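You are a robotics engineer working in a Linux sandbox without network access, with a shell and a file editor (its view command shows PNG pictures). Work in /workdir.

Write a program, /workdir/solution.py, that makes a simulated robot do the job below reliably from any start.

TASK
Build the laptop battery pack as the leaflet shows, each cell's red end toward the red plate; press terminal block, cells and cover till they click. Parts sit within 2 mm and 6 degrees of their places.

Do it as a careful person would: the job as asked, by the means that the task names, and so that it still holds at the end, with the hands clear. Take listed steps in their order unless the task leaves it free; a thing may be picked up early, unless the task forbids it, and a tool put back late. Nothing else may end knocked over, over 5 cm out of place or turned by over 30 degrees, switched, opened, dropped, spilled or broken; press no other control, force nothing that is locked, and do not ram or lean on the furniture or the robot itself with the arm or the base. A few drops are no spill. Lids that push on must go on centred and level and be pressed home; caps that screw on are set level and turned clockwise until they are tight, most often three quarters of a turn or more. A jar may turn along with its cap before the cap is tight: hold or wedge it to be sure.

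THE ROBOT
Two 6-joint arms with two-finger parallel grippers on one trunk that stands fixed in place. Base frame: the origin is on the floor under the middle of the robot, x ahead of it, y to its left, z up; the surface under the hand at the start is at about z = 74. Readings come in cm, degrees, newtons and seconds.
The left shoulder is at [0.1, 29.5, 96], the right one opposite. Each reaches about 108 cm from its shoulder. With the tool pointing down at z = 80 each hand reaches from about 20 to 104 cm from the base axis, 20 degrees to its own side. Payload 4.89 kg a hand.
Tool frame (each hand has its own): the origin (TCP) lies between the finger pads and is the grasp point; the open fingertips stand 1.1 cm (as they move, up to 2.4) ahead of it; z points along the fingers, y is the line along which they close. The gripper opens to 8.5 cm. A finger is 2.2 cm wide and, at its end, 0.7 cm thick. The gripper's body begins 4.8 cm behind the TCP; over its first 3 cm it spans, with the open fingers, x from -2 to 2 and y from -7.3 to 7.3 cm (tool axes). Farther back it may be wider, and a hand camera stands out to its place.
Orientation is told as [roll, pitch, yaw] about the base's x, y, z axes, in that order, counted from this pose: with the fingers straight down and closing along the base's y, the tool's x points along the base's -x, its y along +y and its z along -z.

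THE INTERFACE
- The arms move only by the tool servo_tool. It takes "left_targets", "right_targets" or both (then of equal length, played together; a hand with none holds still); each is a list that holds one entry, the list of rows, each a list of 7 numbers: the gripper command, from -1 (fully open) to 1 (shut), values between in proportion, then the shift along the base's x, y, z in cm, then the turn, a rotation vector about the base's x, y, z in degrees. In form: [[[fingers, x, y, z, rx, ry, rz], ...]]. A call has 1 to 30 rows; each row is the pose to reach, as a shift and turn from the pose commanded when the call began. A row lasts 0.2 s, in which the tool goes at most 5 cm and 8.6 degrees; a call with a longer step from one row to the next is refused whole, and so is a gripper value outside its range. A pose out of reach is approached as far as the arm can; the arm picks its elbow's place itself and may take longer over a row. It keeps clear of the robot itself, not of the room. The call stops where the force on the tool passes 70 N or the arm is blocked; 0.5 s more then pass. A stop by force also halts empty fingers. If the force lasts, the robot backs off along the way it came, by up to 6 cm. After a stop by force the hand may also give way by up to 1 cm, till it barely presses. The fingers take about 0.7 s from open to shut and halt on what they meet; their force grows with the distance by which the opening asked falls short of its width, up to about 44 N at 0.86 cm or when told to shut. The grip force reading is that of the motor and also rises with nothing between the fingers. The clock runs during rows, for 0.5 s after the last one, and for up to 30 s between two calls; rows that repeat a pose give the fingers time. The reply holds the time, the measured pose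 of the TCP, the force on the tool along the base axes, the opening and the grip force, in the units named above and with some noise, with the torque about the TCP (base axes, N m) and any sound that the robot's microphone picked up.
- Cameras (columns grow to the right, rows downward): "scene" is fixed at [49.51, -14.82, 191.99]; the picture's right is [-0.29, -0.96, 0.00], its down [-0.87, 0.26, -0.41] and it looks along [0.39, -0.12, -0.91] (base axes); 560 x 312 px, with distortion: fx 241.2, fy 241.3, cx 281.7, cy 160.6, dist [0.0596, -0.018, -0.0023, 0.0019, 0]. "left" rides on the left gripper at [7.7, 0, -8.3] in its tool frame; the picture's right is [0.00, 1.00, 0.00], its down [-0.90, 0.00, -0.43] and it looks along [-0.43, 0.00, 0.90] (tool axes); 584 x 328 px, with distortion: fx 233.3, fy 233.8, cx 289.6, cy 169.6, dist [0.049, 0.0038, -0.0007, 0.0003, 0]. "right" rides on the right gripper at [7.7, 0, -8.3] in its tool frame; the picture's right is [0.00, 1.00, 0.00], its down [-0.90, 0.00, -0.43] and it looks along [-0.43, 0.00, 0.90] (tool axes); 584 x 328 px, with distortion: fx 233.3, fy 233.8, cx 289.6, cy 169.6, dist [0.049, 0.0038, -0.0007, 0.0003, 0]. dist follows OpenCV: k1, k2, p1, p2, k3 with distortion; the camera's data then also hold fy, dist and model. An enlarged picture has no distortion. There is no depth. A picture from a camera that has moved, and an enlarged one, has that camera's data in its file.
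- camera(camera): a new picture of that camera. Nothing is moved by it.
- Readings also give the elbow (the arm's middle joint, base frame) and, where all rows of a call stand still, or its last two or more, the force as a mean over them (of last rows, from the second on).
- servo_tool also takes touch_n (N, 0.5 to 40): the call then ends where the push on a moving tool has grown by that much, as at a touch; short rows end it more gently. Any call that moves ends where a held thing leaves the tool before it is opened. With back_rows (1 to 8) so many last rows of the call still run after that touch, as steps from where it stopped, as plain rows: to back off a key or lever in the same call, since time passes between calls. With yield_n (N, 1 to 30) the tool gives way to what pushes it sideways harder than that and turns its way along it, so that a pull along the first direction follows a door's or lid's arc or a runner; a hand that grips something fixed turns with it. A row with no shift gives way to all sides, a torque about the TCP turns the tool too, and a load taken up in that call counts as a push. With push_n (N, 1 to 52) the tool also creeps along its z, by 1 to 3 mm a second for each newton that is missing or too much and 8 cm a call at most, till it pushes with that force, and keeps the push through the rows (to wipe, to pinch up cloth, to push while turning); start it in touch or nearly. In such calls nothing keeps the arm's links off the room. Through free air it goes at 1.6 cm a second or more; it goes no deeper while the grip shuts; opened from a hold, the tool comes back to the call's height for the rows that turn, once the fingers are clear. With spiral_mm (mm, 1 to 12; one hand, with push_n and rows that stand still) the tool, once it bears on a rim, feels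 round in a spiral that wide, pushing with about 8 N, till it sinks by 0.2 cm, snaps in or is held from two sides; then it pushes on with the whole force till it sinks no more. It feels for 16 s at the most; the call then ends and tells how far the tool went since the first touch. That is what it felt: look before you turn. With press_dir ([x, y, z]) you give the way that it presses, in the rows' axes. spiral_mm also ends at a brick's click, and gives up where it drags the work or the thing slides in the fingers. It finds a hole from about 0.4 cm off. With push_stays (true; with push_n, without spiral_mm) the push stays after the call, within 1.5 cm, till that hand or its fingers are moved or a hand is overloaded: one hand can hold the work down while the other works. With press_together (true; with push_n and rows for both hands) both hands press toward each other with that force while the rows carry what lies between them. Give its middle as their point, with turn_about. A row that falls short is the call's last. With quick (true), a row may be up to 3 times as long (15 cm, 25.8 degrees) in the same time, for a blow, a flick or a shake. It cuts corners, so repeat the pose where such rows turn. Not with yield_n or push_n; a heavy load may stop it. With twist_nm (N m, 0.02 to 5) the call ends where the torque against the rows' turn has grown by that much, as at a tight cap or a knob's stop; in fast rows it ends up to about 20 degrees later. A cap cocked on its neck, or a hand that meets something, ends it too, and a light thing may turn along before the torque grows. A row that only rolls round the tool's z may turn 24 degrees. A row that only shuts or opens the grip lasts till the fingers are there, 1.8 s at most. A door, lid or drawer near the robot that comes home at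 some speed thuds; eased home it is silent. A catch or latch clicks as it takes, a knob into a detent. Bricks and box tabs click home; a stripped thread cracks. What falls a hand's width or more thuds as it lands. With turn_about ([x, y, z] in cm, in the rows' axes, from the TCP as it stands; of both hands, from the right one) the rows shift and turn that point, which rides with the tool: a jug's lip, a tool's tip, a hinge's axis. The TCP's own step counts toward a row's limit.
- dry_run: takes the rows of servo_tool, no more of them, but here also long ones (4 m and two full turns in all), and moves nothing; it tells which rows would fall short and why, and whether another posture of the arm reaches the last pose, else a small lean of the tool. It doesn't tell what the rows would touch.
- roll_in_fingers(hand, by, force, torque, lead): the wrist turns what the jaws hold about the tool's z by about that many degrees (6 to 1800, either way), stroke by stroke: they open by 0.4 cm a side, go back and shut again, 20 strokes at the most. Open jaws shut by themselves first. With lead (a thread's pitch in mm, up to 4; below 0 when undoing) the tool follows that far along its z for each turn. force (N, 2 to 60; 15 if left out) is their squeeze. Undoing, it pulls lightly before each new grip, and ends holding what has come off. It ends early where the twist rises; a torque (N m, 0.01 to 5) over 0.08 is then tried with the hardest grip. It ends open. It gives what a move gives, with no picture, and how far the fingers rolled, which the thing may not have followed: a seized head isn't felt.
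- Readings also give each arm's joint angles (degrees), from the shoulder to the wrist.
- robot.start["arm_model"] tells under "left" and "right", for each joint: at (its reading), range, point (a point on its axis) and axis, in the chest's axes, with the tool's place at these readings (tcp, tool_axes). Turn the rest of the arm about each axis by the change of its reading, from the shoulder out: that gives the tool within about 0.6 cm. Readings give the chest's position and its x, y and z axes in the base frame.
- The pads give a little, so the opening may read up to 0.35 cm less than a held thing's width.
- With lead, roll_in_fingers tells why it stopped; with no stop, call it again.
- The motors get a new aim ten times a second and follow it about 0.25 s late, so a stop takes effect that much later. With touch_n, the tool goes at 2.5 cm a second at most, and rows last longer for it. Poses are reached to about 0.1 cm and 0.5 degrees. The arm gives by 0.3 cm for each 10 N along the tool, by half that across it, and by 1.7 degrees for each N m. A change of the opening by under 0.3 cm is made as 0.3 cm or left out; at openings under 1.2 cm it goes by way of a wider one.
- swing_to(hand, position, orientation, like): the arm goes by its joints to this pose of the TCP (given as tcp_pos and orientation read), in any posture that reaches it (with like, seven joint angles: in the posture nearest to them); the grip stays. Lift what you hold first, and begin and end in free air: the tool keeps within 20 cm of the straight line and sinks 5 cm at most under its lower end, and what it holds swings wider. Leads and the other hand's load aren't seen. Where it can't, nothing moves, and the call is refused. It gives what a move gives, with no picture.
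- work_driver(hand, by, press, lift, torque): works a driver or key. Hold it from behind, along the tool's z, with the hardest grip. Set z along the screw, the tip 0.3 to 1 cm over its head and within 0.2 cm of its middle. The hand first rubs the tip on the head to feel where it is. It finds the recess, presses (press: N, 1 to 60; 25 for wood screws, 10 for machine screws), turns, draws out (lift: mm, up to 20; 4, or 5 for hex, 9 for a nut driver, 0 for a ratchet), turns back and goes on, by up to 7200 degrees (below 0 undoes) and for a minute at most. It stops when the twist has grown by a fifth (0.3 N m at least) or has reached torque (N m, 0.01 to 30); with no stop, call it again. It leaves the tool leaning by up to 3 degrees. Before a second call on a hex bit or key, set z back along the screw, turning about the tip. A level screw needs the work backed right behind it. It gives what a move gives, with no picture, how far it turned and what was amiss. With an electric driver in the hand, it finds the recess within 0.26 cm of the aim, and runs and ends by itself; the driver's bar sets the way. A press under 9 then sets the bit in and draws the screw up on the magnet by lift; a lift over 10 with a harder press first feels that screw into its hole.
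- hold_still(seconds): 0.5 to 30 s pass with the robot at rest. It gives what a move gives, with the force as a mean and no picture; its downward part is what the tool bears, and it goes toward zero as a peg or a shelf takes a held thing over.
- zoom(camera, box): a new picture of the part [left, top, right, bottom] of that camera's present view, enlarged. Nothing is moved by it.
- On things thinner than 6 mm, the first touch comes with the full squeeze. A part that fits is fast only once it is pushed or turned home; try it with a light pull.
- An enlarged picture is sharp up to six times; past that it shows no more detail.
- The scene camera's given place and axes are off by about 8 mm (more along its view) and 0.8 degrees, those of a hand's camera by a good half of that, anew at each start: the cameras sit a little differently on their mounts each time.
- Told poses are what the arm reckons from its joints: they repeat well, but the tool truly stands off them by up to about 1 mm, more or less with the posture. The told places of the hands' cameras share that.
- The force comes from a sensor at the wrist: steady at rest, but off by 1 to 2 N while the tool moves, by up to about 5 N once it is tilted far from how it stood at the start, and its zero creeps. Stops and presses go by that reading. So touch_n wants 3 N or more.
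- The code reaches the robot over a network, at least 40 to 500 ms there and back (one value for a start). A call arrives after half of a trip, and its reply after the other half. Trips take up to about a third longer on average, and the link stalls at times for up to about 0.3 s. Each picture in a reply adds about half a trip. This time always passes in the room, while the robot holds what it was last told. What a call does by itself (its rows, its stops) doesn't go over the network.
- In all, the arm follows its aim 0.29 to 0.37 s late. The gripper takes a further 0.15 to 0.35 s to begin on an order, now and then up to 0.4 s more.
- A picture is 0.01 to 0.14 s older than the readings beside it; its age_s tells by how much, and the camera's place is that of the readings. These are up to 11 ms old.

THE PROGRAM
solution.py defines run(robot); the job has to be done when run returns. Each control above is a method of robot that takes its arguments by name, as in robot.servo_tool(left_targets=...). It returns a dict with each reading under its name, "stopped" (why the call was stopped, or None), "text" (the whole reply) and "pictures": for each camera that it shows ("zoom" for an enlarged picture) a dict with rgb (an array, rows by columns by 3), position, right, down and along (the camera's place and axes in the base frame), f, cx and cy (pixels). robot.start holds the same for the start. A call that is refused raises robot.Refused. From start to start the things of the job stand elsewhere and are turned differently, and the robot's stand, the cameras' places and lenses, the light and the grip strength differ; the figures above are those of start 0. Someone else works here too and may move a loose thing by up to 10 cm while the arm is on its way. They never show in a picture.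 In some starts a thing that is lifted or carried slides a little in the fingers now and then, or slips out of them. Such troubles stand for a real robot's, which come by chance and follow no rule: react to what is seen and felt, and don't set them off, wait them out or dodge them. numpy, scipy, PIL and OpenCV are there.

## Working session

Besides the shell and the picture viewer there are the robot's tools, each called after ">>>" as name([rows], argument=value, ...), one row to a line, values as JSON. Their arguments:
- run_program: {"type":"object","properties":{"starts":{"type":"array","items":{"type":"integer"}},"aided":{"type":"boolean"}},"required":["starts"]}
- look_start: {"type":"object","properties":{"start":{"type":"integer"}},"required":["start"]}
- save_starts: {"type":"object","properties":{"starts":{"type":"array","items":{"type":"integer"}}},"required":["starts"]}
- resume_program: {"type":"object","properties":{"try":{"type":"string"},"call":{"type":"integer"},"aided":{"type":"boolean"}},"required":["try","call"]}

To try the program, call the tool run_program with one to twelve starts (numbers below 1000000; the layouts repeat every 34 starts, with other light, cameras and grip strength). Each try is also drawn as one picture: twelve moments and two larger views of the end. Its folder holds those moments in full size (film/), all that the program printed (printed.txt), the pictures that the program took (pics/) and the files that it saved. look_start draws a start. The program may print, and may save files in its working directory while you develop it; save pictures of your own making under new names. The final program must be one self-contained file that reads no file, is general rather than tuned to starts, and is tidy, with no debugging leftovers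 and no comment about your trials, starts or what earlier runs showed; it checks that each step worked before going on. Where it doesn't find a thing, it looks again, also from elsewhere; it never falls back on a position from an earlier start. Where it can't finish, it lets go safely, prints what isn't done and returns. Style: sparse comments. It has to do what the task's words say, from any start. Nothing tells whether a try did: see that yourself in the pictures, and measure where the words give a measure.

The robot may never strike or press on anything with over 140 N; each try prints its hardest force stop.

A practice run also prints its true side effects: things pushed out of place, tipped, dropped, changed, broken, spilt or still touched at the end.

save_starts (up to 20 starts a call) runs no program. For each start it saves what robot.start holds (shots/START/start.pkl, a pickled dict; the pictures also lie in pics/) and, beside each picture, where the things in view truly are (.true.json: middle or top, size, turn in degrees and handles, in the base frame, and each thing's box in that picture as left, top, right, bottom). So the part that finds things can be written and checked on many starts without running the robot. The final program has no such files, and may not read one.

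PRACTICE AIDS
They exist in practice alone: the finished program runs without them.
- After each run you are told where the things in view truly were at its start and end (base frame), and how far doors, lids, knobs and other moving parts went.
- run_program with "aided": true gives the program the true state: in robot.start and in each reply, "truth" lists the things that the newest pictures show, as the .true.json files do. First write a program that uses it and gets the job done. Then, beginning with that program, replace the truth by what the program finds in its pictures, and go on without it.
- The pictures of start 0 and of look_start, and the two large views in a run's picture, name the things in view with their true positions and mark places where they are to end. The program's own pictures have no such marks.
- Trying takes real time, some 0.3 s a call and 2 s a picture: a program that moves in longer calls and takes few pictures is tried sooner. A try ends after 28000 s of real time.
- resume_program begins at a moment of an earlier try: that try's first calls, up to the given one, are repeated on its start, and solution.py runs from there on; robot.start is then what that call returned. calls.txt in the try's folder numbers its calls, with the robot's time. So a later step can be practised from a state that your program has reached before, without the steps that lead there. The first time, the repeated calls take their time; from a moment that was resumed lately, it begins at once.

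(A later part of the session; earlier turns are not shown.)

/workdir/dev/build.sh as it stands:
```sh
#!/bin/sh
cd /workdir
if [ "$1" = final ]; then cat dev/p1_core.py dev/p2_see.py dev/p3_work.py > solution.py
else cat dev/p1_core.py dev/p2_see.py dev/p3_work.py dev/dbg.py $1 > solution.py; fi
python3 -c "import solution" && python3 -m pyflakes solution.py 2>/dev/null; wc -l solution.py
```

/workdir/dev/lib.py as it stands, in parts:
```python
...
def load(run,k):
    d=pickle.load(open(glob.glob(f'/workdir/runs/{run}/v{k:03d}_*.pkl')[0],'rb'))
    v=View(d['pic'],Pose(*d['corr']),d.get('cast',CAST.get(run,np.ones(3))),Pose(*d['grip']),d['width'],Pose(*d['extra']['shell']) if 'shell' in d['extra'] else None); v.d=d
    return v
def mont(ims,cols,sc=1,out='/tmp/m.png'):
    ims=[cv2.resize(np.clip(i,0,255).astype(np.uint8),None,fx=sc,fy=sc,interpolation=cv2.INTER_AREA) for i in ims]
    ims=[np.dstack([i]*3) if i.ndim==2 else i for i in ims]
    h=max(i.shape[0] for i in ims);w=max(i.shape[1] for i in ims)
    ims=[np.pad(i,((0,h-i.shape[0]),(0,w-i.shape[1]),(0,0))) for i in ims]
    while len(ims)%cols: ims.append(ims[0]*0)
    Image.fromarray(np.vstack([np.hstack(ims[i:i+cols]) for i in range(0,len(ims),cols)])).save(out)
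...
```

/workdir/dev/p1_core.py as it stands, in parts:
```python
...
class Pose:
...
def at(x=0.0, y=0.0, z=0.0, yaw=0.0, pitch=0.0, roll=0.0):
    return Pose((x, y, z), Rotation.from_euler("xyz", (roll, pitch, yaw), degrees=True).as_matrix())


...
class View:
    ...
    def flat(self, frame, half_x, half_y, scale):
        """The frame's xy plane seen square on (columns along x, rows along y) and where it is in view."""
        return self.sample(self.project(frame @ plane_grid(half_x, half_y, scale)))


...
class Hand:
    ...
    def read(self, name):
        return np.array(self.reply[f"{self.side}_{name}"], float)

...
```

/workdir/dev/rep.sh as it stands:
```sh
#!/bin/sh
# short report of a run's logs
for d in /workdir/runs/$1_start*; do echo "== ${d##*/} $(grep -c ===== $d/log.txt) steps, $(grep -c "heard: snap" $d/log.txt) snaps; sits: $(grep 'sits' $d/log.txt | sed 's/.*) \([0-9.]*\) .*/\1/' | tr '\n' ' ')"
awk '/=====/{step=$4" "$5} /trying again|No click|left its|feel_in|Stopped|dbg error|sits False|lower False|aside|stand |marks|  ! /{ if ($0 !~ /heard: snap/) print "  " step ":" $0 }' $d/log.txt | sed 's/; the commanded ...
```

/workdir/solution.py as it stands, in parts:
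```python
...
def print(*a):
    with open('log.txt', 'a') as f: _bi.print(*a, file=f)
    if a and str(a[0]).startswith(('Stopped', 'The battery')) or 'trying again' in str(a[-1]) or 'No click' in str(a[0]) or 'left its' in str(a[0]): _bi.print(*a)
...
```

>>> run_program(starts=[102,107,108,109,112,113,118,119,121,104])

```text
start 102: the program ran to its end; ended at 602 s after 358 calls; force stops 0; side effects: none; picture: runs/037_start102/film.png
truly, at the start (base frame, cm): blue minus plate middle [73.9, -8.3, 75.4], turned -87.0 degrees; yellow link plate middle [74.2, -14.7, 75.4], turned -87.0 degrees; yellow link plate middle [73.8, -5.1, 75.4], turned -87.0 degrees; red plus plate middle [74.1, -11.5, 75.4], turned -87.0 degrees; protection board middle [73.7, -1.9, 75.3], turned 3.0 degrees; white terminal block middle [76.5, 3.9, 74.7], turned -22.0 degrees; lithium cell middle [62.2, -39.7, 74.9], turned 87.0 degrees; lithium cell middle [70.8, -22.1, 74.9], turned 50.0 degrees; lithium cell middle [71.0, -36.4, 75.4], turned 6.0 degrees; lithium cell middle [92.5, -44.0, 74.9], turned -167.0 degrees; lithium cell middle [73.6, -58.1, 74.9], turned -32.0 degrees; lithium cell middle [76.7, -42.4, 75.3], turned -173.0 degrees; battery pack cover middle [92.0, -15.5, 74.6], turned -92.0 degrees; slotted parts stand middle [73.9, -8.3, 74.5], turned -87.0 degrees; wireless card middle [48.0, -73.0, 90.1], turned -83.0 degrees; wireless card middle [43.0, -73.0, 90.1], turned -90.0 degrees
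truly, at the end (base frame, cm): blue minus plate middle [82.1, -11.5, 75.5], turned -90.0 degrees; yellow link plate middle [82.1, -25.5, 75.5], turned -90.0 degrees; yellow link plate middle [82.1, -18.5, 75.5], turned -90.0 degrees; red plus plate middle [82.2, -32.5, 75.5], turned -89.0 degrees; protection board middle [84.8, -22.0, 75.5], turned -90.0 degrees; white terminal block middle [82.6, -34.7, 75.4], turned -90.0 degrees; lithium cell middle [83.2, -15.0, 75.6], turned -90.0 degrees; lithium cell middle [83.2, -22.0, 75.6], turned -90.0 degrees; lithium cell middle [83.2, -29.0, 75.6], turned -90.0 degrees; lithium cell middle [81.0, -29.0, 75.6], turned -90.0 degrees; lithium cell middle [81.0, -22.0, 75.6], turned -90.0 degrees; battery pack cover middle [82.6, -23.0, 76.1], turned -90.0 degrees; battery pack shell middle [82.6, -23.0, 75.2], turned -90.0 degrees; slotted parts stand middle [73.9, -8.3, 74.5], turned -88.0 degrees; battery leaflet middle [111.2, -24.5, 87.3], turned -86.0 degrees; cell cradle middle [71.2, -38.0, 74.5], turned -84.0 degrees
The battery pack is built.

start 107: the program ran to its end; ended at 752 s after 363 calls; force stops 0; side effects: none; picture: runs/037_start107/film.png
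truly, at the start (base frame, cm): blue minus plate middle [56.5, -17.6, 75.4], turned -105.0 degrees; yellow link plate middle [54.8, -23.8, 75.4], turned -105.0 degrees; yellow link plate middle [57.3, -14.5, 75.4], turned -105.0 degrees; red plus plate middle [55.6, -20.7, 75.4], turned -105.0 degrees; protection board middle [58.2, -11.4, 75.3], turned -15.0 degrees; white terminal block middle [84.9, -37.6, 74.7], turned -158.0 degrees; lithium cell middle [56.7, -31.2, 74.9], turned -116.0 degrees; lithium cell middle [47.3, -30.5, 74.9], turned -144.0 degrees; lithium cell middle [48.0, -41.9, 74.9], turned -102.0 degrees; lithium cell middle [67.2, -57.2, 74.9], turned -9.0 degrees; lithium cell middle [77.0, -48.1, 74.9], turned 61.0 degrees; lithium cell middle [61.5, -66.0, 74.9], turned -55.0 degrees; battery pack cover middle [75.0, -16.4, 74.6], turned -92.0 degrees; cell cradle middle [55.0, -46.0, 74.5], turned -90.0 degrees; slotted parts stand middle [56.5, -17.6, 74.5], turned -105.0 degrees; battery pack shell middle [67.5, -33.0, 75.2], turned -90.0 degrees
truly, at the end (base frame, cm): blue minus plate middle [67.1, -21.5, 75.5], turned -90.0 degrees; yellow link plate middle [67.2, -35.4, 75.5], turned -91.0 degrees; yellow link plate middle [67.1, -28.4, 75.5], turned -90.0 degrees; red plus plate middle [67.2, -42.4, 75.5], turned -90.0 degrees; protection board middle [69.8, -31.9, 75.5], turned 90.0 degrees; white terminal block middle [67.6, -44.7, 75.4], turned -90.0 degrees; lithium cell middle [68.2, -39.0, 75.6], turned -90.0 degrees; lithium cell middle [68.2, -25.0, 75.6], turned -90.0 degrees; lithium cell middle [68.2, -32.0, 75.6], turned -90.0 degrees; lithium cell middle [66.0, -32.0, 75.6], turned -90.0 degrees; lithium cell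 middle [66.0, -39.0, 75.6], turned -90.0 degrees; battery pack cover middle [67.6, -33.0, 76.1], turned -90.0 degrees; battery pack shell middle [67.6, -33.0, 75.2], turned -90.0 degrees; cell cradle middle [55.0, -46.0, 74.5], turned -90.0 degrees; slotted parts stand middle [56.5, -17.6, 74.5], turned -106.0 degrees; battery leaflet middle [98.7, -31.8, 87.3], turned -90.0 degrees
The battery pack is built.

start 108: the program ran to its end; ended at 645 s after 381 calls; force stops 0; side effects: none; picture: runs/037_start108/film.png
truly, at the start (base frame, cm): blue minus plate middle [63.1, -13.0, 75.4], turned -78.0 degrees; yellow link plate middle [64.5, -19.2, 75.4], turned -78.0 degrees; yellow link plate middle [62.5, -9.8, 75.4], turned -78.0 degrees; red plus plate middle [63.8, -16.1, 75.4], turned -78.0 degrees; protection board middle [61.8, -6.7, 75.3], turned 12.0 degrees; white terminal block middle [62.5, -54.8, 74.7], turned 14.0 degrees; lithium cell middle [80.7, -50.8, 74.9], turned -133.0 degrees; lithium cell middle [52.2, -22.8, 74.9], turned 63.0 degrees; lithium cell middle [62.5, -28.2, 75.2], turned -116.0 degrees; lithium cell middle [61.8, -37.3, 75.4], turned 98.0 degrees; lithium cell middle [72.5, -61.7, 74.9], turned -39.0 degrees; lithium cell middle [53.7, -56.1, 74.9], turned 21.0 degrees; battery pack cover middle [83.7, -20.3, 74.6], turned -81.0 degrees; slotted parts stand middle [63.1, -13.0, 74.5], turned -78.0 degrees; cell cradle middle [60.8, -40.7, 74.5], turned -89.0 degrees; wireless card middle [38.0, -78.0, 90.1], turned -83.0 degrees
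truly, at the end (base frame, cm): blue minus plate middle [72.1, -16.5, 75.5], turned -90.0 degrees; yellow link plate middle [72.1, -30.5, 75.5], turned -90.0 degrees; yellow link plate middle [72.1, -23.5, 75.5], turned -90.0 degrees; red plus plate middle [72.2, -37.5, 75.5], turned -90.0 degrees; protection board middle [74.7, -27.0, 75.5], turned -90.0 degrees; lithium cell middle [73.2, -20.0, 75.6], turned -90.0 degrees; lithium cell middle [71.0, -20.0, 75.6], turned -90.0 degrees; lithium cell middle [73.2, -34.0, 75.6], turned -90.0 degrees; battery pack cover middle [72.6, -28.0, 76.1], turned -90.0 degrees; battery pack shell middle [72.6, -28.0, 75.2], turned -90.0 degrees; cell cradle middle [60.8, -40.7, 74.5], turned -89.0 degrees; slotted parts stand middle [63.1, -13.0, 74.5], turned -78.0 degrees; battery leaflet middle [103.3, -35.3, 87.3], turned -85.0 degrees
the cell slipped out of the fingers - trying again
The battery pack is built.

start 109: the program ran to its end; ended at 774 s after 439 calls; force stops 0; side effects: none; picture: runs/037_start109/film.png
truly, at the start (base frame, cm): blue minus plate middle [69.9, -11.2, 75.4], turned -92.0 degrees; yellow link plate middle [69.6, -17.6, 75.4], turned -92.0 degrees; yellow link plate middle [70.0, -8.0, 75.4], turned -92.0 degrees; red plus plate middle [69.8, -14.4, 75.4], turned -92.0 degrees; protection board middle [70.1, -4.8, 75.3], turned -2.0 degrees; white terminal block middle [56.2, -34.5, 74.7], turned 117.0 degrees; lithium cell middle [63.1, -45.7, 75.4], turned 81.0 degrees; lithium cell middle [68.9, -38.8, 75.3], turned -4.0 degrees; lithium cell middle [59.6, -14.0, 74.9], turned 146.0 degrees; lithium cell middle [61.6, -22.3, 74.9], turned -175.0 degrees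; lithium cell middle [84.4, -46.4, 74.9], turned 106.0 degrees; lithium cell middle [75.5, -47.3, 74.9], turned -145.0 degrees; battery pack cover middle [87.1, -18.5, 74.6], turned 92.0 degrees; wireless card middle [43.0, -73.0, 90.1], turned -83.0 degrees; slotted parts stand middle [69.9, -11.2, 74.5], turned -92.0 degrees; laptop drive middle [27.0, -60.0, 90.3], turned -83.0 degrees
truly, at the end (base frame, cm): blue minus plate middle [77.1, -11.5, 75.5], turned -90.0 degrees; yellow link plate middle [77.2, -25.5, 75.5], turned -90.0 degrees; yellow link plate middle [77.1, -18.5, 75.5], turned -90.0 degrees; red plus plate middle [77.1, -32.5, 75.5], turned -90.0 degrees; protection board middle [79.7, -22.0, 75.5], turned -90.0 degrees; white terminal block middle [77.6, -34.8, 75.4], turned -90.0 degrees; lithium cell middle [78.2, -29.0, 75.6], turned -90.0 degrees; lithium cell middle [76.0, -15.0, 75.6], turned -90.0 degrees; lithium cell middle [78.2, -15.0, 75.6], turned -90.0 degrees; lithium cell middle [78.2, -22.0, 75.6], turned -90.0 degrees; lithium cell middle [76.0, -29.0, 75.6], turned -90.0 degrees; lithium cell middle [76.0, -22.0, 75.6], turned -90.0 degrees; battery pack cover middle [77.6, -23.0, 76.1], turned -90.0 degrees; battery pack shell middle [77.6, -23.0, 75.2], turned -90.0 degrees; slotted parts stand middle [69.9, -11.2, 74.5], turned -92.0 degrees; battery leaflet middle [106.2, -25.1, 87.3], turned -86.0 degrees
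the link plate slipped out of the fingers - trying again
The battery pack is built.

start 112: the program ran to its end; ended at 722 s after 416 calls; force stops 0; side effects: none; picture: runs/037_start112/film.png
truly, at the start (base frame, cm): blue minus plate middle [53.2, -15.9, 75.4], turned -86.0 degrees; yellow link plate middle [53.6, -22.3, 75.4], turned -86.0 degrees; yellow link plate middle [53.0, -12.7, 75.4], turned -86.0 degrees; red plus plate middle [53.4, -19.1, 75.4], turned -86.0 degrees; protection board middle [52.8, -9.5, 75.3], turned 4.0 degrees; white terminal block middle [71.6, -50.9, 74.7], turned 138.0 degrees; lithium cell middle [53.6, -63.9, 74.9], turned 118.0 degrees; lithium cell middle [46.4, -22.1, 74.9], turned -94.0 degrees; lithium cell middle [68.9, -58.3, 74.9], turned 45.0 degrees; lithium cell middle [51.9, -39.9, 75.2], turned -176.0 degrees; lithium cell middle [51.0, -31.0, 74.9], turned -35.0 degrees; lithium cell middle [49.7, -55.1, 74.9], turned 114.0 degrees; battery pack cover middle [78.5, -33.9, 74.6], turned -87.0 degrees; slotted parts stand middle [53.2, -15.9, 74.5], turned -86.0 degrees; laptop drive middle [17.0, -70.0, 90.3], turned -83.0 degrees; wireless card middle [33.0, -83.0, 90.1], turned -83.0 degrees
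truly, at the end (base frame, cm): blue minus plate middle [67.2, -21.5, 75.5], turned -90.0 degrees; yellow link plate middle [67.1, -35.5, 75.5], turned -90.0 degrees; yellow link plate middle [67.2, -28.5, 75.5], turned -90.0 degrees; red plus plate middle [67.2, -42.5, 75.5], turned -90.0 degrees; protection board middle [69.7, -31.9, 75.5], turned -90.0 degrees; white terminal block middle [67.6, -44.7, 75.4], turned -90.0 degrees; lithium cell middle [68.2, -25.0, 75.6], turned -90.0 degrees; lithium cell middle [66.0, -39.0, 75.6], turned -90.0 degrees; lithium cell middle [66.0, -25.0, 75.6], turned -90.0 degrees; lithium cell middle [68.2, -39.0, 75.6], turned -90.0 degrees; battery pack cover middle [67.6, -33.0, 76.1], turned -90.0 degrees; battery pack shell middle [67.6, -33.0, 75.2], turned -90.0 degrees; cell cradle middle [58.1, -45.8, 74.5], turned -92.0 degrees; battery leaflet middle [99.5, -31.7, 87.3], turned -93.0 degrees; slotted parts stand middle [53.2, -15.9, 74.5], turned -86.0 degrees
the cell slipped out of the fingers - trying again
The battery pack is built.

start 113: the program ran to its end; ended at 696 s after 398 calls; force stops 0; side effects: none; picture: runs/037_start113/film.png
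truly, at the start (base frame, cm): blue minus plate middle [63.0, -12.4, 75.4], turned -95.0 degrees; yellow link plate middle [62.5, -18.8, 75.4], turned -95.0 degrees; yellow link plate middle [63.3, -9.2, 75.4], turned -95.0 degrees; red plus plate middle [62.7, -15.6, 75.4], turned -95.0 degrees; protection board middle [63.5, -6.0, 75.3], turned -5.0 degrees; white terminal block middle [61.3, -46.4, 74.7], turned -178.0 degrees; lithium cell middle [68.0, -30.9, 75.4], turned 0.0 degrees; lithium cell middle [83.7, -50.9, 74.9], turned 36.0 degrees; lithium cell middle [59.9, -59.1, 74.9], turned -78.0 degrees; lithium cell middle [61.2, -24.3, 74.9], turned -157.0 degrees; lithium cell middle [69.5, -55.4, 74.9], turned -60.0 degrees; lithium cell middle [60.2, -31.4, 74.9], turned -101.0 degrees; battery pack cover middle [89.9, -18.9, 74.6], turned -106.0 degrees; laptop drive middle [27.0, -65.0, 90.3], turned -83.0 degrees; wireless card middle [43.0, -78.0, 90.1], turned -83.0 degrees; cell cradle middle [67.9, -39.3, 74.5], turned -90.0 degrees
truly, at the end (base frame, cm): blue minus plate middle [77.2, -16.5, 75.5], turned -90.0 degrees; yellow link plate middle [77.2, -30.6, 75.5], turned -90.0 degrees; yellow link plate middle [77.1, -23.6, 75.5], turned -90.0 degrees; red plus plate middle [77.1, -37.6, 75.5], turned -90.0 degrees; protection board middle [79.7, -27.1, 75.5], turned 90.0 degrees; lithium cell middle [76.0, -20.0, 75.6], turned -90.0 degrees; lithium cell middle [78.2, -34.0, 75.6], turned -90.0 degrees; lithium cell middle [78.2, -27.0, 75.6], turned -90.0 degrees; battery pack cover middle [77.6, -28.0, 76.1], turned -90.0 degrees; battery pack shell middle [77.6, -28.0, 75.2], turned -90.0 degrees; cell cradle middle [67.9, -39.3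, 74.5], turned -90.0 degrees; slotted parts stand middle [63.0, -12.4, 74.5], turned -95.0 degrees; battery leaflet middle [110.2, -33.9, 87.3], turned -90.0 degrees
the link plate slipped out of the fingers - trying again
The battery pack is built.

start 118: the program ran to its end; ended at 807 s after 368 calls; force stops 0; side effects: none; picture: runs/037_start118/film.png
truly, at the start (base frame, cm): blue minus plate middle [72.3, -5.9, 75.4], turned -87.0 degrees; yellow link plate middle [72.7, -12.3, 75.4], turned -87.0 degrees; yellow link plate middle [72.1, -2.7, 75.4], turned -87.0 degrees; red plus plate middle [72.5, -9.1, 75.4], turned -87.0 degrees; protection board middle [72.0, 0.5, 75.3], turned 3.0 degrees; white terminal block middle [90.2, -27.2, 74.7], turned 177.0 degrees; lithium cell middle [68.6, -19.5, 74.9], turned 80.0 degrees; lithium cell middle [81.7, -45.0, 74.9], turned 89.0 degrees; lithium cell middle [94.3, -35.3, 74.9], turned 161.0 degrees; lithium cell middle [61.0, -33.5, 74.9], turned 80.0 degrees; lithium cell middle [73.3, -19.9, 74.9], turned -99.0 degrees; lithium cell middle [78.6, -55.1, 74.9], turned -25.0 degrees; battery pack cover middle [95.0, -11.3, 74.6], turned -74.0 degrees; cell cradle middle [70.0, -36.0, 74.5], turned -90.0 degrees; laptop drive middle [32.0, -60.0, 90.3], turned -83.0 degrees; slotted parts stand middle [72.3, -5.9, 74.5], turned -87.0 degrees
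truly, at the end (base frame, cm): blue minus plate middle [82.2, -11.5, 75.5], turned -90.0 degrees; yellow link plate middle [82.1, -25.6, 75.5], turned -89.0 degrees; yellow link plate middle [82.2, -18.5, 75.5], turned -90.0 degrees; red plus plate middle [82.1, -32.6, 75.5], turned -90.0 degrees; protection board middle [84.7, -22.1, 75.5], turned -90.0 degrees; white terminal block middle [82.6, -34.8, 75.4], turned -90.0 degrees; lithium cell middle [83.2, -22.1, 75.6], turned -90.0 degrees; lithium cell middle [81.0, -22.0, 75.6], turned -90.0 degrees; lithium cell middle [81.0, -29.0, 75.6], turned -90.0 degrees; lithium cell middle [83.2, -15.1, 75.6], turned -90.0 degrees; lithium cell middle [83.2, -29.1, 75.6], turned -90.0 degrees; battery pack cover middle [82.6, -23.1, 76.1], turned -90.0 degrees; battery pack shell middle [82.6, -23.1, 75.2], turned -90.0 degrees; cell cradle middle [70.0, -36.0, 74.5], turned -90.0 degrees; slotted parts stand middle [72.3, -5.9, 74.5], turned -87.0 degrees; battery leaflet middle [114.5, -23.1, 87.3], turned -86.0 degrees
The battery pack is built.

start 119: the program ran to its end; ended at 607 s after 357 calls; force stops 0; side effects: none; picture: runs/037_start119/film.png
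truly, at the start (base frame, cm): blue minus plate middle [55.5, -18.5, 75.4], turned -97.0 degrees; yellow link plate middle [54.6, -24.9, 75.4], turned -97.0 degrees; yellow link plate middle [55.9, -15.3, 75.4], turned -97.0 degrees; red plus plate middle [55.0, -21.7, 75.4], turned -97.0 degrees; protection board middle [56.3, -12.2, 75.3], turned -7.0 degrees; white terminal block middle [60.8, -32.0, 74.7], turned 66.0 degrees; lithium cell middle [48.1, -36.1, 74.9], turned -117.0 degrees; lithium cell middle [54.5, -33.3, 75.2], turned -64.0 degrees; lithium cell middle [54.6, -42.1, 75.4], turned 110.0 degrees; lithium cell middle [47.6, -49.6, 74.9], turned -151.0 degrees; lithium cell middle [50.6, -61.8, 74.9], turned 21.0 degrees; lithium cell middle [66.4, -54.5, 74.9], turned -56.0 degrees; battery pack cover middle [77.0, -43.1, 74.6], turned -95.0 degrees; wireless card middle [33.0, -83.0, 90.1], turned -83.0 degrees; laptop drive middle [17.0, -70.0, 90.3], turned -83.0 degrees; slotted parts stand middle [55.5, -18.5, 74.5], turned -97.0 degrees
truly, at the end (base frame, cm): blue minus plate middle [67.1, -21.5, 75.5], turned -90.0 degrees; yellow link plate middle [67.1, -35.5, 75.5], turned -90.0 degrees; yellow link plate middle [67.2, -28.5, 75.5], turned -89.0 degrees; red plus plate middle [67.2, -42.5, 75.5], turned -90.0 degrees; protection board middle [69.7, -31.9, 75.5], turned 90.0 degrees; white terminal block middle [67.6, -44.7, 75.4], turned -90.0 degrees; lithium cell middle [68.2, -31.9, 75.6], turned -90.0 degrees; lithium cell middle [66.0, -24.9, 75.6], turned -90.0 degrees; lithium cell middle [66.0, -31.9, 75.6], turned -90.0 degrees; lithium cell middle [68.2, -24.9, 75.6], turned -90.0 degrees; lithium cell middle [66.0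, -38.9, 75.6], turned -90.0 degrees; battery pack cover middle [67.6, -32.9, 76.1], turned -90.0 degrees; battery pack shell middle [67.6, -32.9, 75.2], turned -90.0 degrees; battery leaflet middle [95.7, -33.9, 87.3], turned -99.0 degrees; cell cradle middle [55.0, -46.0, 74.5], turned -90.0 degrees; slotted parts stand middle [55.5, -18.5, 74.5], turned -97.0 degrees
The battery pack is built.

start 121: the program ran to its end; ended at 776 s after 382 calls; force stops 0; side effects: none; picture: runs/037_start121/film.png
truly, at the start (base frame, cm): blue minus plate middle [72.1, -7.3, 75.4], turned -102.0 degrees; yellow link plate middle [70.8, -13.6, 75.4], turned -102.0 degrees; yellow link plate middle [72.8, -4.2, 75.4], turned -102.0 degrees; red plus plate middle [71.5, -10.5, 75.4], turned -102.0 degrees; protection board middle [73.4, -1.1, 75.3], turned -12.0 degrees; white terminal block middle [64.9, -21.0, 74.7], turned -18.0 degrees; lithium cell middle [74.1, -57.6, 74.9], turned 12.0 degrees; lithium cell middle [77.0, -34.5, 74.9], turned -63.0 degrees; lithium cell middle [91.1, -42.1, 74.9], turned 163.0 degrees; lithium cell middle [62.0, -31.1, 74.9], turned -102.0 degrees; lithium cell middle [83.4, -55.0, 74.9], turned 154.0 degrees; lithium cell middle [61.3, -41.5, 74.9], turned -123.0 degrees; battery pack cover middle [94.4, -15.1, 74.6], turned -87.0 degrees; wireless card middle [48.0, -73.0, 90.1], turned -83.0 degrees; laptop drive middle [32.0, -60.0, 90.3], turned -83.0 degrees; slotted parts stand middle [72.1, -7.3, 74.5], turned -102.0 degrees
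truly, at the end (base frame, cm): blue minus plate middle [82.2, -11.5, 75.5], turned -90.0 degrees; yellow link plate middle [82.2, -25.5, 75.5], turned -90.0 degrees; yellow link plate middle [82.1, -18.5, 75.5], turned -90.0 degrees; red plus plate middle [82.2, -32.5, 75.5], turned -90.0 degrees; protection board middle [84.7, -21.9, 75.5], turned 90.0 degrees; white terminal block middle [82.6, -34.7, 75.4], turned -90.0 degrees; lithium cell middle [81.0, -15.0, 75.6], turned -90.0 degrees; lithium cell middle [81.0, -29.0, 75.6], turned -90.0 degrees; lithium cell middle [83.2, -22.0, 75.6], turned -90.0 degrees; lithium cell middle [83.2, -15.0, 75.6], turned -90.0 degrees; battery pack cover middle [82.6, -23.0, 76.1], turned -90.0 degrees; battery pack shell middle [82.6, -23.0, 75.2], turned -90.0 degrees; battery leaflet middle [109.9, -24.0, 87.3], turned -88.0 degrees; cell cradle middle [70.0, -36.0, 74.5], turned -90.0 degrees; slotted parts stand middle [72.1, -7.3, 74.5], turned -102.0 degrees
The battery pack is built.

start 104: the program ran to its end; ended at 664 s after 383 calls; force stops 0; side effects: none; picture: runs/037_start104/film.png
truly, at the start (base frame, cm): blue minus plate middle [67.3, -13.3, 75.4], turned -74.0 degrees; yellow link plate middle [69.1, -19.5, 75.4], turned -74.0 degrees; yellow link plate middle [66.4, -10.3, 75.4], turned -74.0 degrees; red plus plate middle [68.2, -16.4, 75.4], turned -74.0 degrees; protection board middle [65.5, -7.2, 75.3], turned 16.0 degrees; white terminal block middle [62.3, 0.2, 74.7], turned -137.0 degrees; lithium cell middle [58.8, -23.0, 74.9], turned -97.0 degrees; lithium cell middle [81.4, -41.8, 74.9], turned -85.0 degrees; lithium cell middle [77.9, -44.2, 74.9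], turned 61.0 degrees; lithium cell middle [68.7, -53.8, 74.9], turned 170.0 degrees; lithium cell middle [65.0, -46.0, 75.5], turned -25.0 degrees; lithium cell middle [59.0, -34.6, 74.9], turned -95.0 degrees; battery pack cover middle [91.4, -37.3, 74.6], turned 90.0 degrees; laptop drive middle [27.0, -60.0, 90.3], turned -83.0 degrees; wireless card middle [43.0, -73.0, 90.1], turned -83.0 degrees; wireless card middle [38.0, -73.0, 90.1], turned -90.0 degrees
truly, at the end (base frame, cm): blue minus plate middle [77.1, -11.5, 75.5], turned -90.0 degrees; yellow link plate middle [77.1, -25.5, 75.5], turned -90.0 degrees; yellow link plate middle [77.2, -18.4, 75.5], turned -90.0 degrees; red plus plate middle [77.1, -32.5, 75.5], turned -90.0 degrees; protection board middle [79.7, -21.9, 75.5], turned -90.0 degrees; white terminal block middle [77.6, -34.7, 75.4], turned -90.0 degrees; lithium cell middle [78.2, -14.9, 75.6], turned -90.0 degrees; lithium cell middle [76.0, -28.9, 75.6], turned -90.0 degrees; lithium cell middle [76.0, -21.9, 75.6], turned -90.0 degrees; lithium cell middle [78.2, -28.9, 75.6], turned -90.0 degrees; lithium cell middle [78.2, -21.9, 75.6], turned -90.0 degrees; battery pack cover middle [77.6, -22.9, 76.1], turned -90.0 degrees; battery pack shell middle [77.6, -22.9, 75.2], turned -90.0 degrees; slotted parts stand middle [67.3, -13.3, 74.5], turned -74.0 degrees; cell cradle middle [66.9, -37.2, 74.5], turned -93.0 degrees; battery leaflet middle [108.0, -25.4, 87.3], turned -86.0 degrees
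the protection board slipped out of the fingers - trying again
The battery pack is built.
```

```bash
cd /workdir && dev/rep.sh 037 130 | grep -v "early touch 0.9\|left the tool\|slipped"; for d in runs/037_start*; do echo -n "${d##*start}: "; awk '/===== 5/,/===== 6/' $d/log.txt | grep -E "lower|pressed|sits" | sed 's/\[[0-9]* v[0-9]*\] *//; s/\[.*\]//' | tr '\n' ' '; echo; done
cat > /tmp/v.py <<'E'
exec(open('/workdir/dev/lib.py').read())
ims=[]
for run in ('037_start108','037_start113'):
    f=sorted(glob.glob(f'/workdir/runs/{run}/v*_inspect.pkl'))[-1]; k=int(os.path.basename(f)[1:4])
    v=load(run,k); sh=Pose(*v.d['extra']['shell'])
    ims.append(v.flat(sh@at(1,0.5,1.4),14,4,32)[0])
mont(ims,1)
E
python3 /tmp/v.py
```

```text
== 037_start102 13 steps, 8 snaps; sits: 0.87 0.75 0.81 0.90 0.55 1.00 0.81 0.72 0.77 0.84 0.93 0.88 0.79 
== 037_start104 13 steps, 8 snaps; sits: 0.84 0.71 0.80 0.87 0.57 1.00 0.72 0.64 0.68 0.83 0.81 0.70 0.73 
 2 link:[170 v28] ! early touch 1.00 [0.4 0.4 1. ] [-0.04 -0.04 0.02]
 2 link: ! [177] row 3 (right hand): it sank and bears again, or is held from two sides ['the right tool went since the first touc
 12 cover:[630 v79] ! jiggle sank 0.23
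== 037_start107 13 steps, 8 snaps; sits: 0.86 0.68 0.89 0.87 0.62 1.00 0.74 0.70 0.71 0.88 0.83 0.78 0.78 
 5 terminal:[331 v42] feel_in shift 1.2000000000000002 0.05
== 037_start108 13 steps, 8 snaps; sits: 0.89 0.68 0.81 0.86 0.55 0.94 0.70 0.64 0.52 0.81 0.86 0.67 0.68 
== 037_start109 13 steps, 8 snaps; sits: 0.89 0.84 0.88 0.87 0.60 0.96 0.75 0.78 0.67 0.90 0.91 0.80 0.91 
 10 cell:[603 v77] feel_in shift 2.1 -0.05
 11 cell:[696 v81] feel_in shift 2.1 -0.11
== 037_start112 13 steps, 8 snaps; sits: 0.86 0.71 0.90 0.89 0.58 1.00 0.96 0.65 0.78 0.99 0.94 0.78 0.79 
 10 cell:[602 v84] feel_in shift 2.1 0.05
 12 cover:[688 v93] ! jiggle sank 0.31
== 037_start113 13 steps, 8 snaps; sits: 0.84 0.77 0.83 0.81 0.60 1.00 0.68 0.62 0.67 0.91 0.77 0.71 0.75 
 11 cell:[624 v79] feel_in shift 2.1 -0.05
== 037_start118 13 steps, 8 snaps; sits: 0.84 0.71 0.89 0.90 0.59 1.00 0.87 0.74 0.86 0.88 0.90 0.91 0.83 
 4 protection:[282 v38] ! early touch 1.00 [ 0. -0.5 -0.1] [ 0.04 -0.02 0.01]
 4 protection: ! [290] row 3 (right hand): it sank and bears again, or is held from two sides ['the right tool went since the firs
 7 cell:[466 v50] feel_in shift 2.1 0.05
 12 cover:[744 v71] ! jiggle sank 0.37
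 12 cover:[751 v71] ! jiggle sank -0.05
 12 cover:[758 v71] ! jiggle sank 0.04
 12 cover:[765 v71] ! jiggle sank -0.02
== 037_start119 13 steps, 8 snaps; sits: 0.91 0.78 0.90 0.87 0.62 0.86 0.81 0.75 0.70 0.84 0.84 0.75 0.88 
== 037_start121 13 steps, 8 snaps; sits: 0.86 0.75 0.81 0.80 0.55 1.00 0.71 0.62 0.67 0.84 0.88 0.78 0.73 
 7 cell:[483 v57] feel_in shift 2.1 -0.05
102: lower True (-0.01 0.05 0.06 | 0.0 0.0 -0.2)  pressed -0.13 sits True (0.02 0.01 -0.01 | -0.5 0.0 0.4) 1.00  
104: lower True (0.01 -0.02 0.12 | -0.1 -0.2 0.2)  pressed -0.14 sits True (-0.02 0.05 -0.01 | 0.3 0.0 0.2) 1.00  
107: lower True (0.00 -0.06 0.11 | 0.3 0.2 -0.1)  pressed -0.09 sits True (0.06 0.02 -0.01 | 0.4 -0.0 0.1) 1.00  
108: lower True (-0.03 -0.01 0.10 | -0.1 -0.1 0.2)  pressed -0.13 sits True (0.02 0.02 -0.01 | -0.4 0.0 0.0) 0.94  
109: lower True (0.02 0.03 0.09 | 0.1 0.4 0.0)  pressed -0.12 sits True (0.09 -0.00 -0.01 | -0.9 0.0 0.0) 0.96  
112: lower True (0.05 -0.01 0.07 | 0.1 0.1 0.1)  pressed -0.14 sits True (0.06 -0.02 -0.01 | 0.3 -0.0 0.1) 1.00  
113: lower True (0.02 0.03 0.02 | -0.1 0.2 0.2)  pressed -0.14 sits True (0.06 -0.02 -0.00 | 0.1 0.0 0.0) 1.00  
118: lower True (0.00 0.01 0.11 | -0.1 -0.0 0.1)  pressed -0.16 sits True (0.06 -0.00 -0.01 | 0.5 -0.0 0.2) 1.00  
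119: lower True (-0.05 0.02 0.05 | 0.0 0.1 0.2)  pressed -0.12 sits True (0.07 0.04 -0.01 | -0.9 0.0 0.1) 0.86  
121: lower True (-0.04 -0.02 0.13 | 0.1 -0.1 -0.1)  pressed -0.13 sits True (0.05 0.06 -0.01 | 0.6 0.0 -0.2) 1.00  
```

View /tmp/m.png

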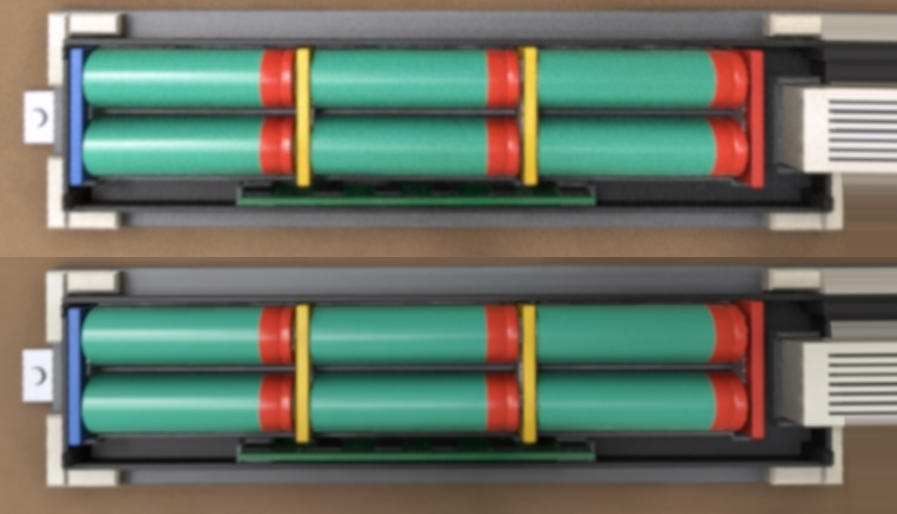

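```bash
cd /workdir && dev/build.sh final && python3 - <<'E'
import ast,re,collections
src=open('solution.py').read(); t=ast.parse(src)
names=[n.name for n in ast.walk(t) if isinstance(n,(ast.FunctionDef,ast.ClassDef))]
names+=[x.id for n in t.body if isinstance(n,ast.Assign) for tg in n.targets for x in ast.walk(tg) if isinstance(x,ast.Name)]
names+=[n.attr for n in ast.walk(t) if isinstance(n,ast.Attribute) and isinstance(n.ctx,ast.Store)]
print('unused:',[n for n in set(names) if len(re.findall(r'\b'+n+r'\b',src))<2 and not n.startswith('__')])
print('longest line',max(map(len,src.split('\n'))), sum(len(l)>120 for l in src.split('\n')))
print([l.strip() for l in src.split('\n') if re.search(r'\bopen\(|pickle|truth|import ',l)])
E
grep -n "#" solution.py; grep -n "print(" solution.py; awk 'length>120{print FILENAME":"FNR": "length}' dev/p1_core.py dev/p2_see.py dev/p3_work.py | tr '\n' ' '
```

```text
1555 solution.py
unused: ['run']
longest line 135 23
['from copy import copy', 'from itertools import product', 'import cv2', 'import numpy as np', 'from scipy.optimize import least_squares', 'from scipy.spatial.transform import Rotation']
13:# Shell frame: on its floor, x toward the terminals, y toward the board's channel.
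346:# ---------------------------------------------------------------- finding the shell
486:# ---------------------------------------------------------------- seeing the parts
834:# ---------------------------------------------------------------- choosing a hold
879:            # A corner of the fingertips reaches down between ribs.
883:            # Taken with the hand leaning one way and set down leaning the other, it rolls onto its next side.
931:# ---------------------------------------------------------------- the job
1375:                # Its front wall stands on the plates.
1396:            # First between the pocket's sides, then past its back wall, keeping off the outer sill that is too low to feel.
1445:            print(f"No click was heard from the {part.name}, though a second look shows it in its seat at full depth.")
1475:            print(f"The {step[0].name} has left its seat.")
1520:                print(str(trouble) or f"the {part.name} slipped out of the fingers", "- trying again")
1552:        print("The battery pack is built.")
1554:        print(f"Stopped: {trouble}. Not fitted:", ", ".join(step[0].name for step in STEPS if step not in builder.done))
dev/p1_core.py:426: 122 dev/p2_see.py:192: 127 dev/p2_see.py:199: 125 dev/p2_see.py:309: 122 dev/p2_see.py:339: 126 dev/p3_work.py:11: 123 dev/p3_work.py:64: 121 dev/p3_work.py:74: 121 dev/p3_work.py:253: 129 dev/p3_work.py:259: 130 dev/p3_work.py:277: 130 dev/p3_work.py:285: 128 dev/p3_work.py:312: 123 dev/p3_work.py:341: 121 dev/p3_work.py:349: 127 dev/p3_work.py:388: 122 dev/p3_work.py:441: 121 dev/p3_work.py:447: 130 dev/p3_work.py:525: 121 dev/p3_work.py:565: 124 dev/p3_work.py:592: 122 dev/p3_work.py:622: 135 dev/p3_work.py:693: 126 
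```

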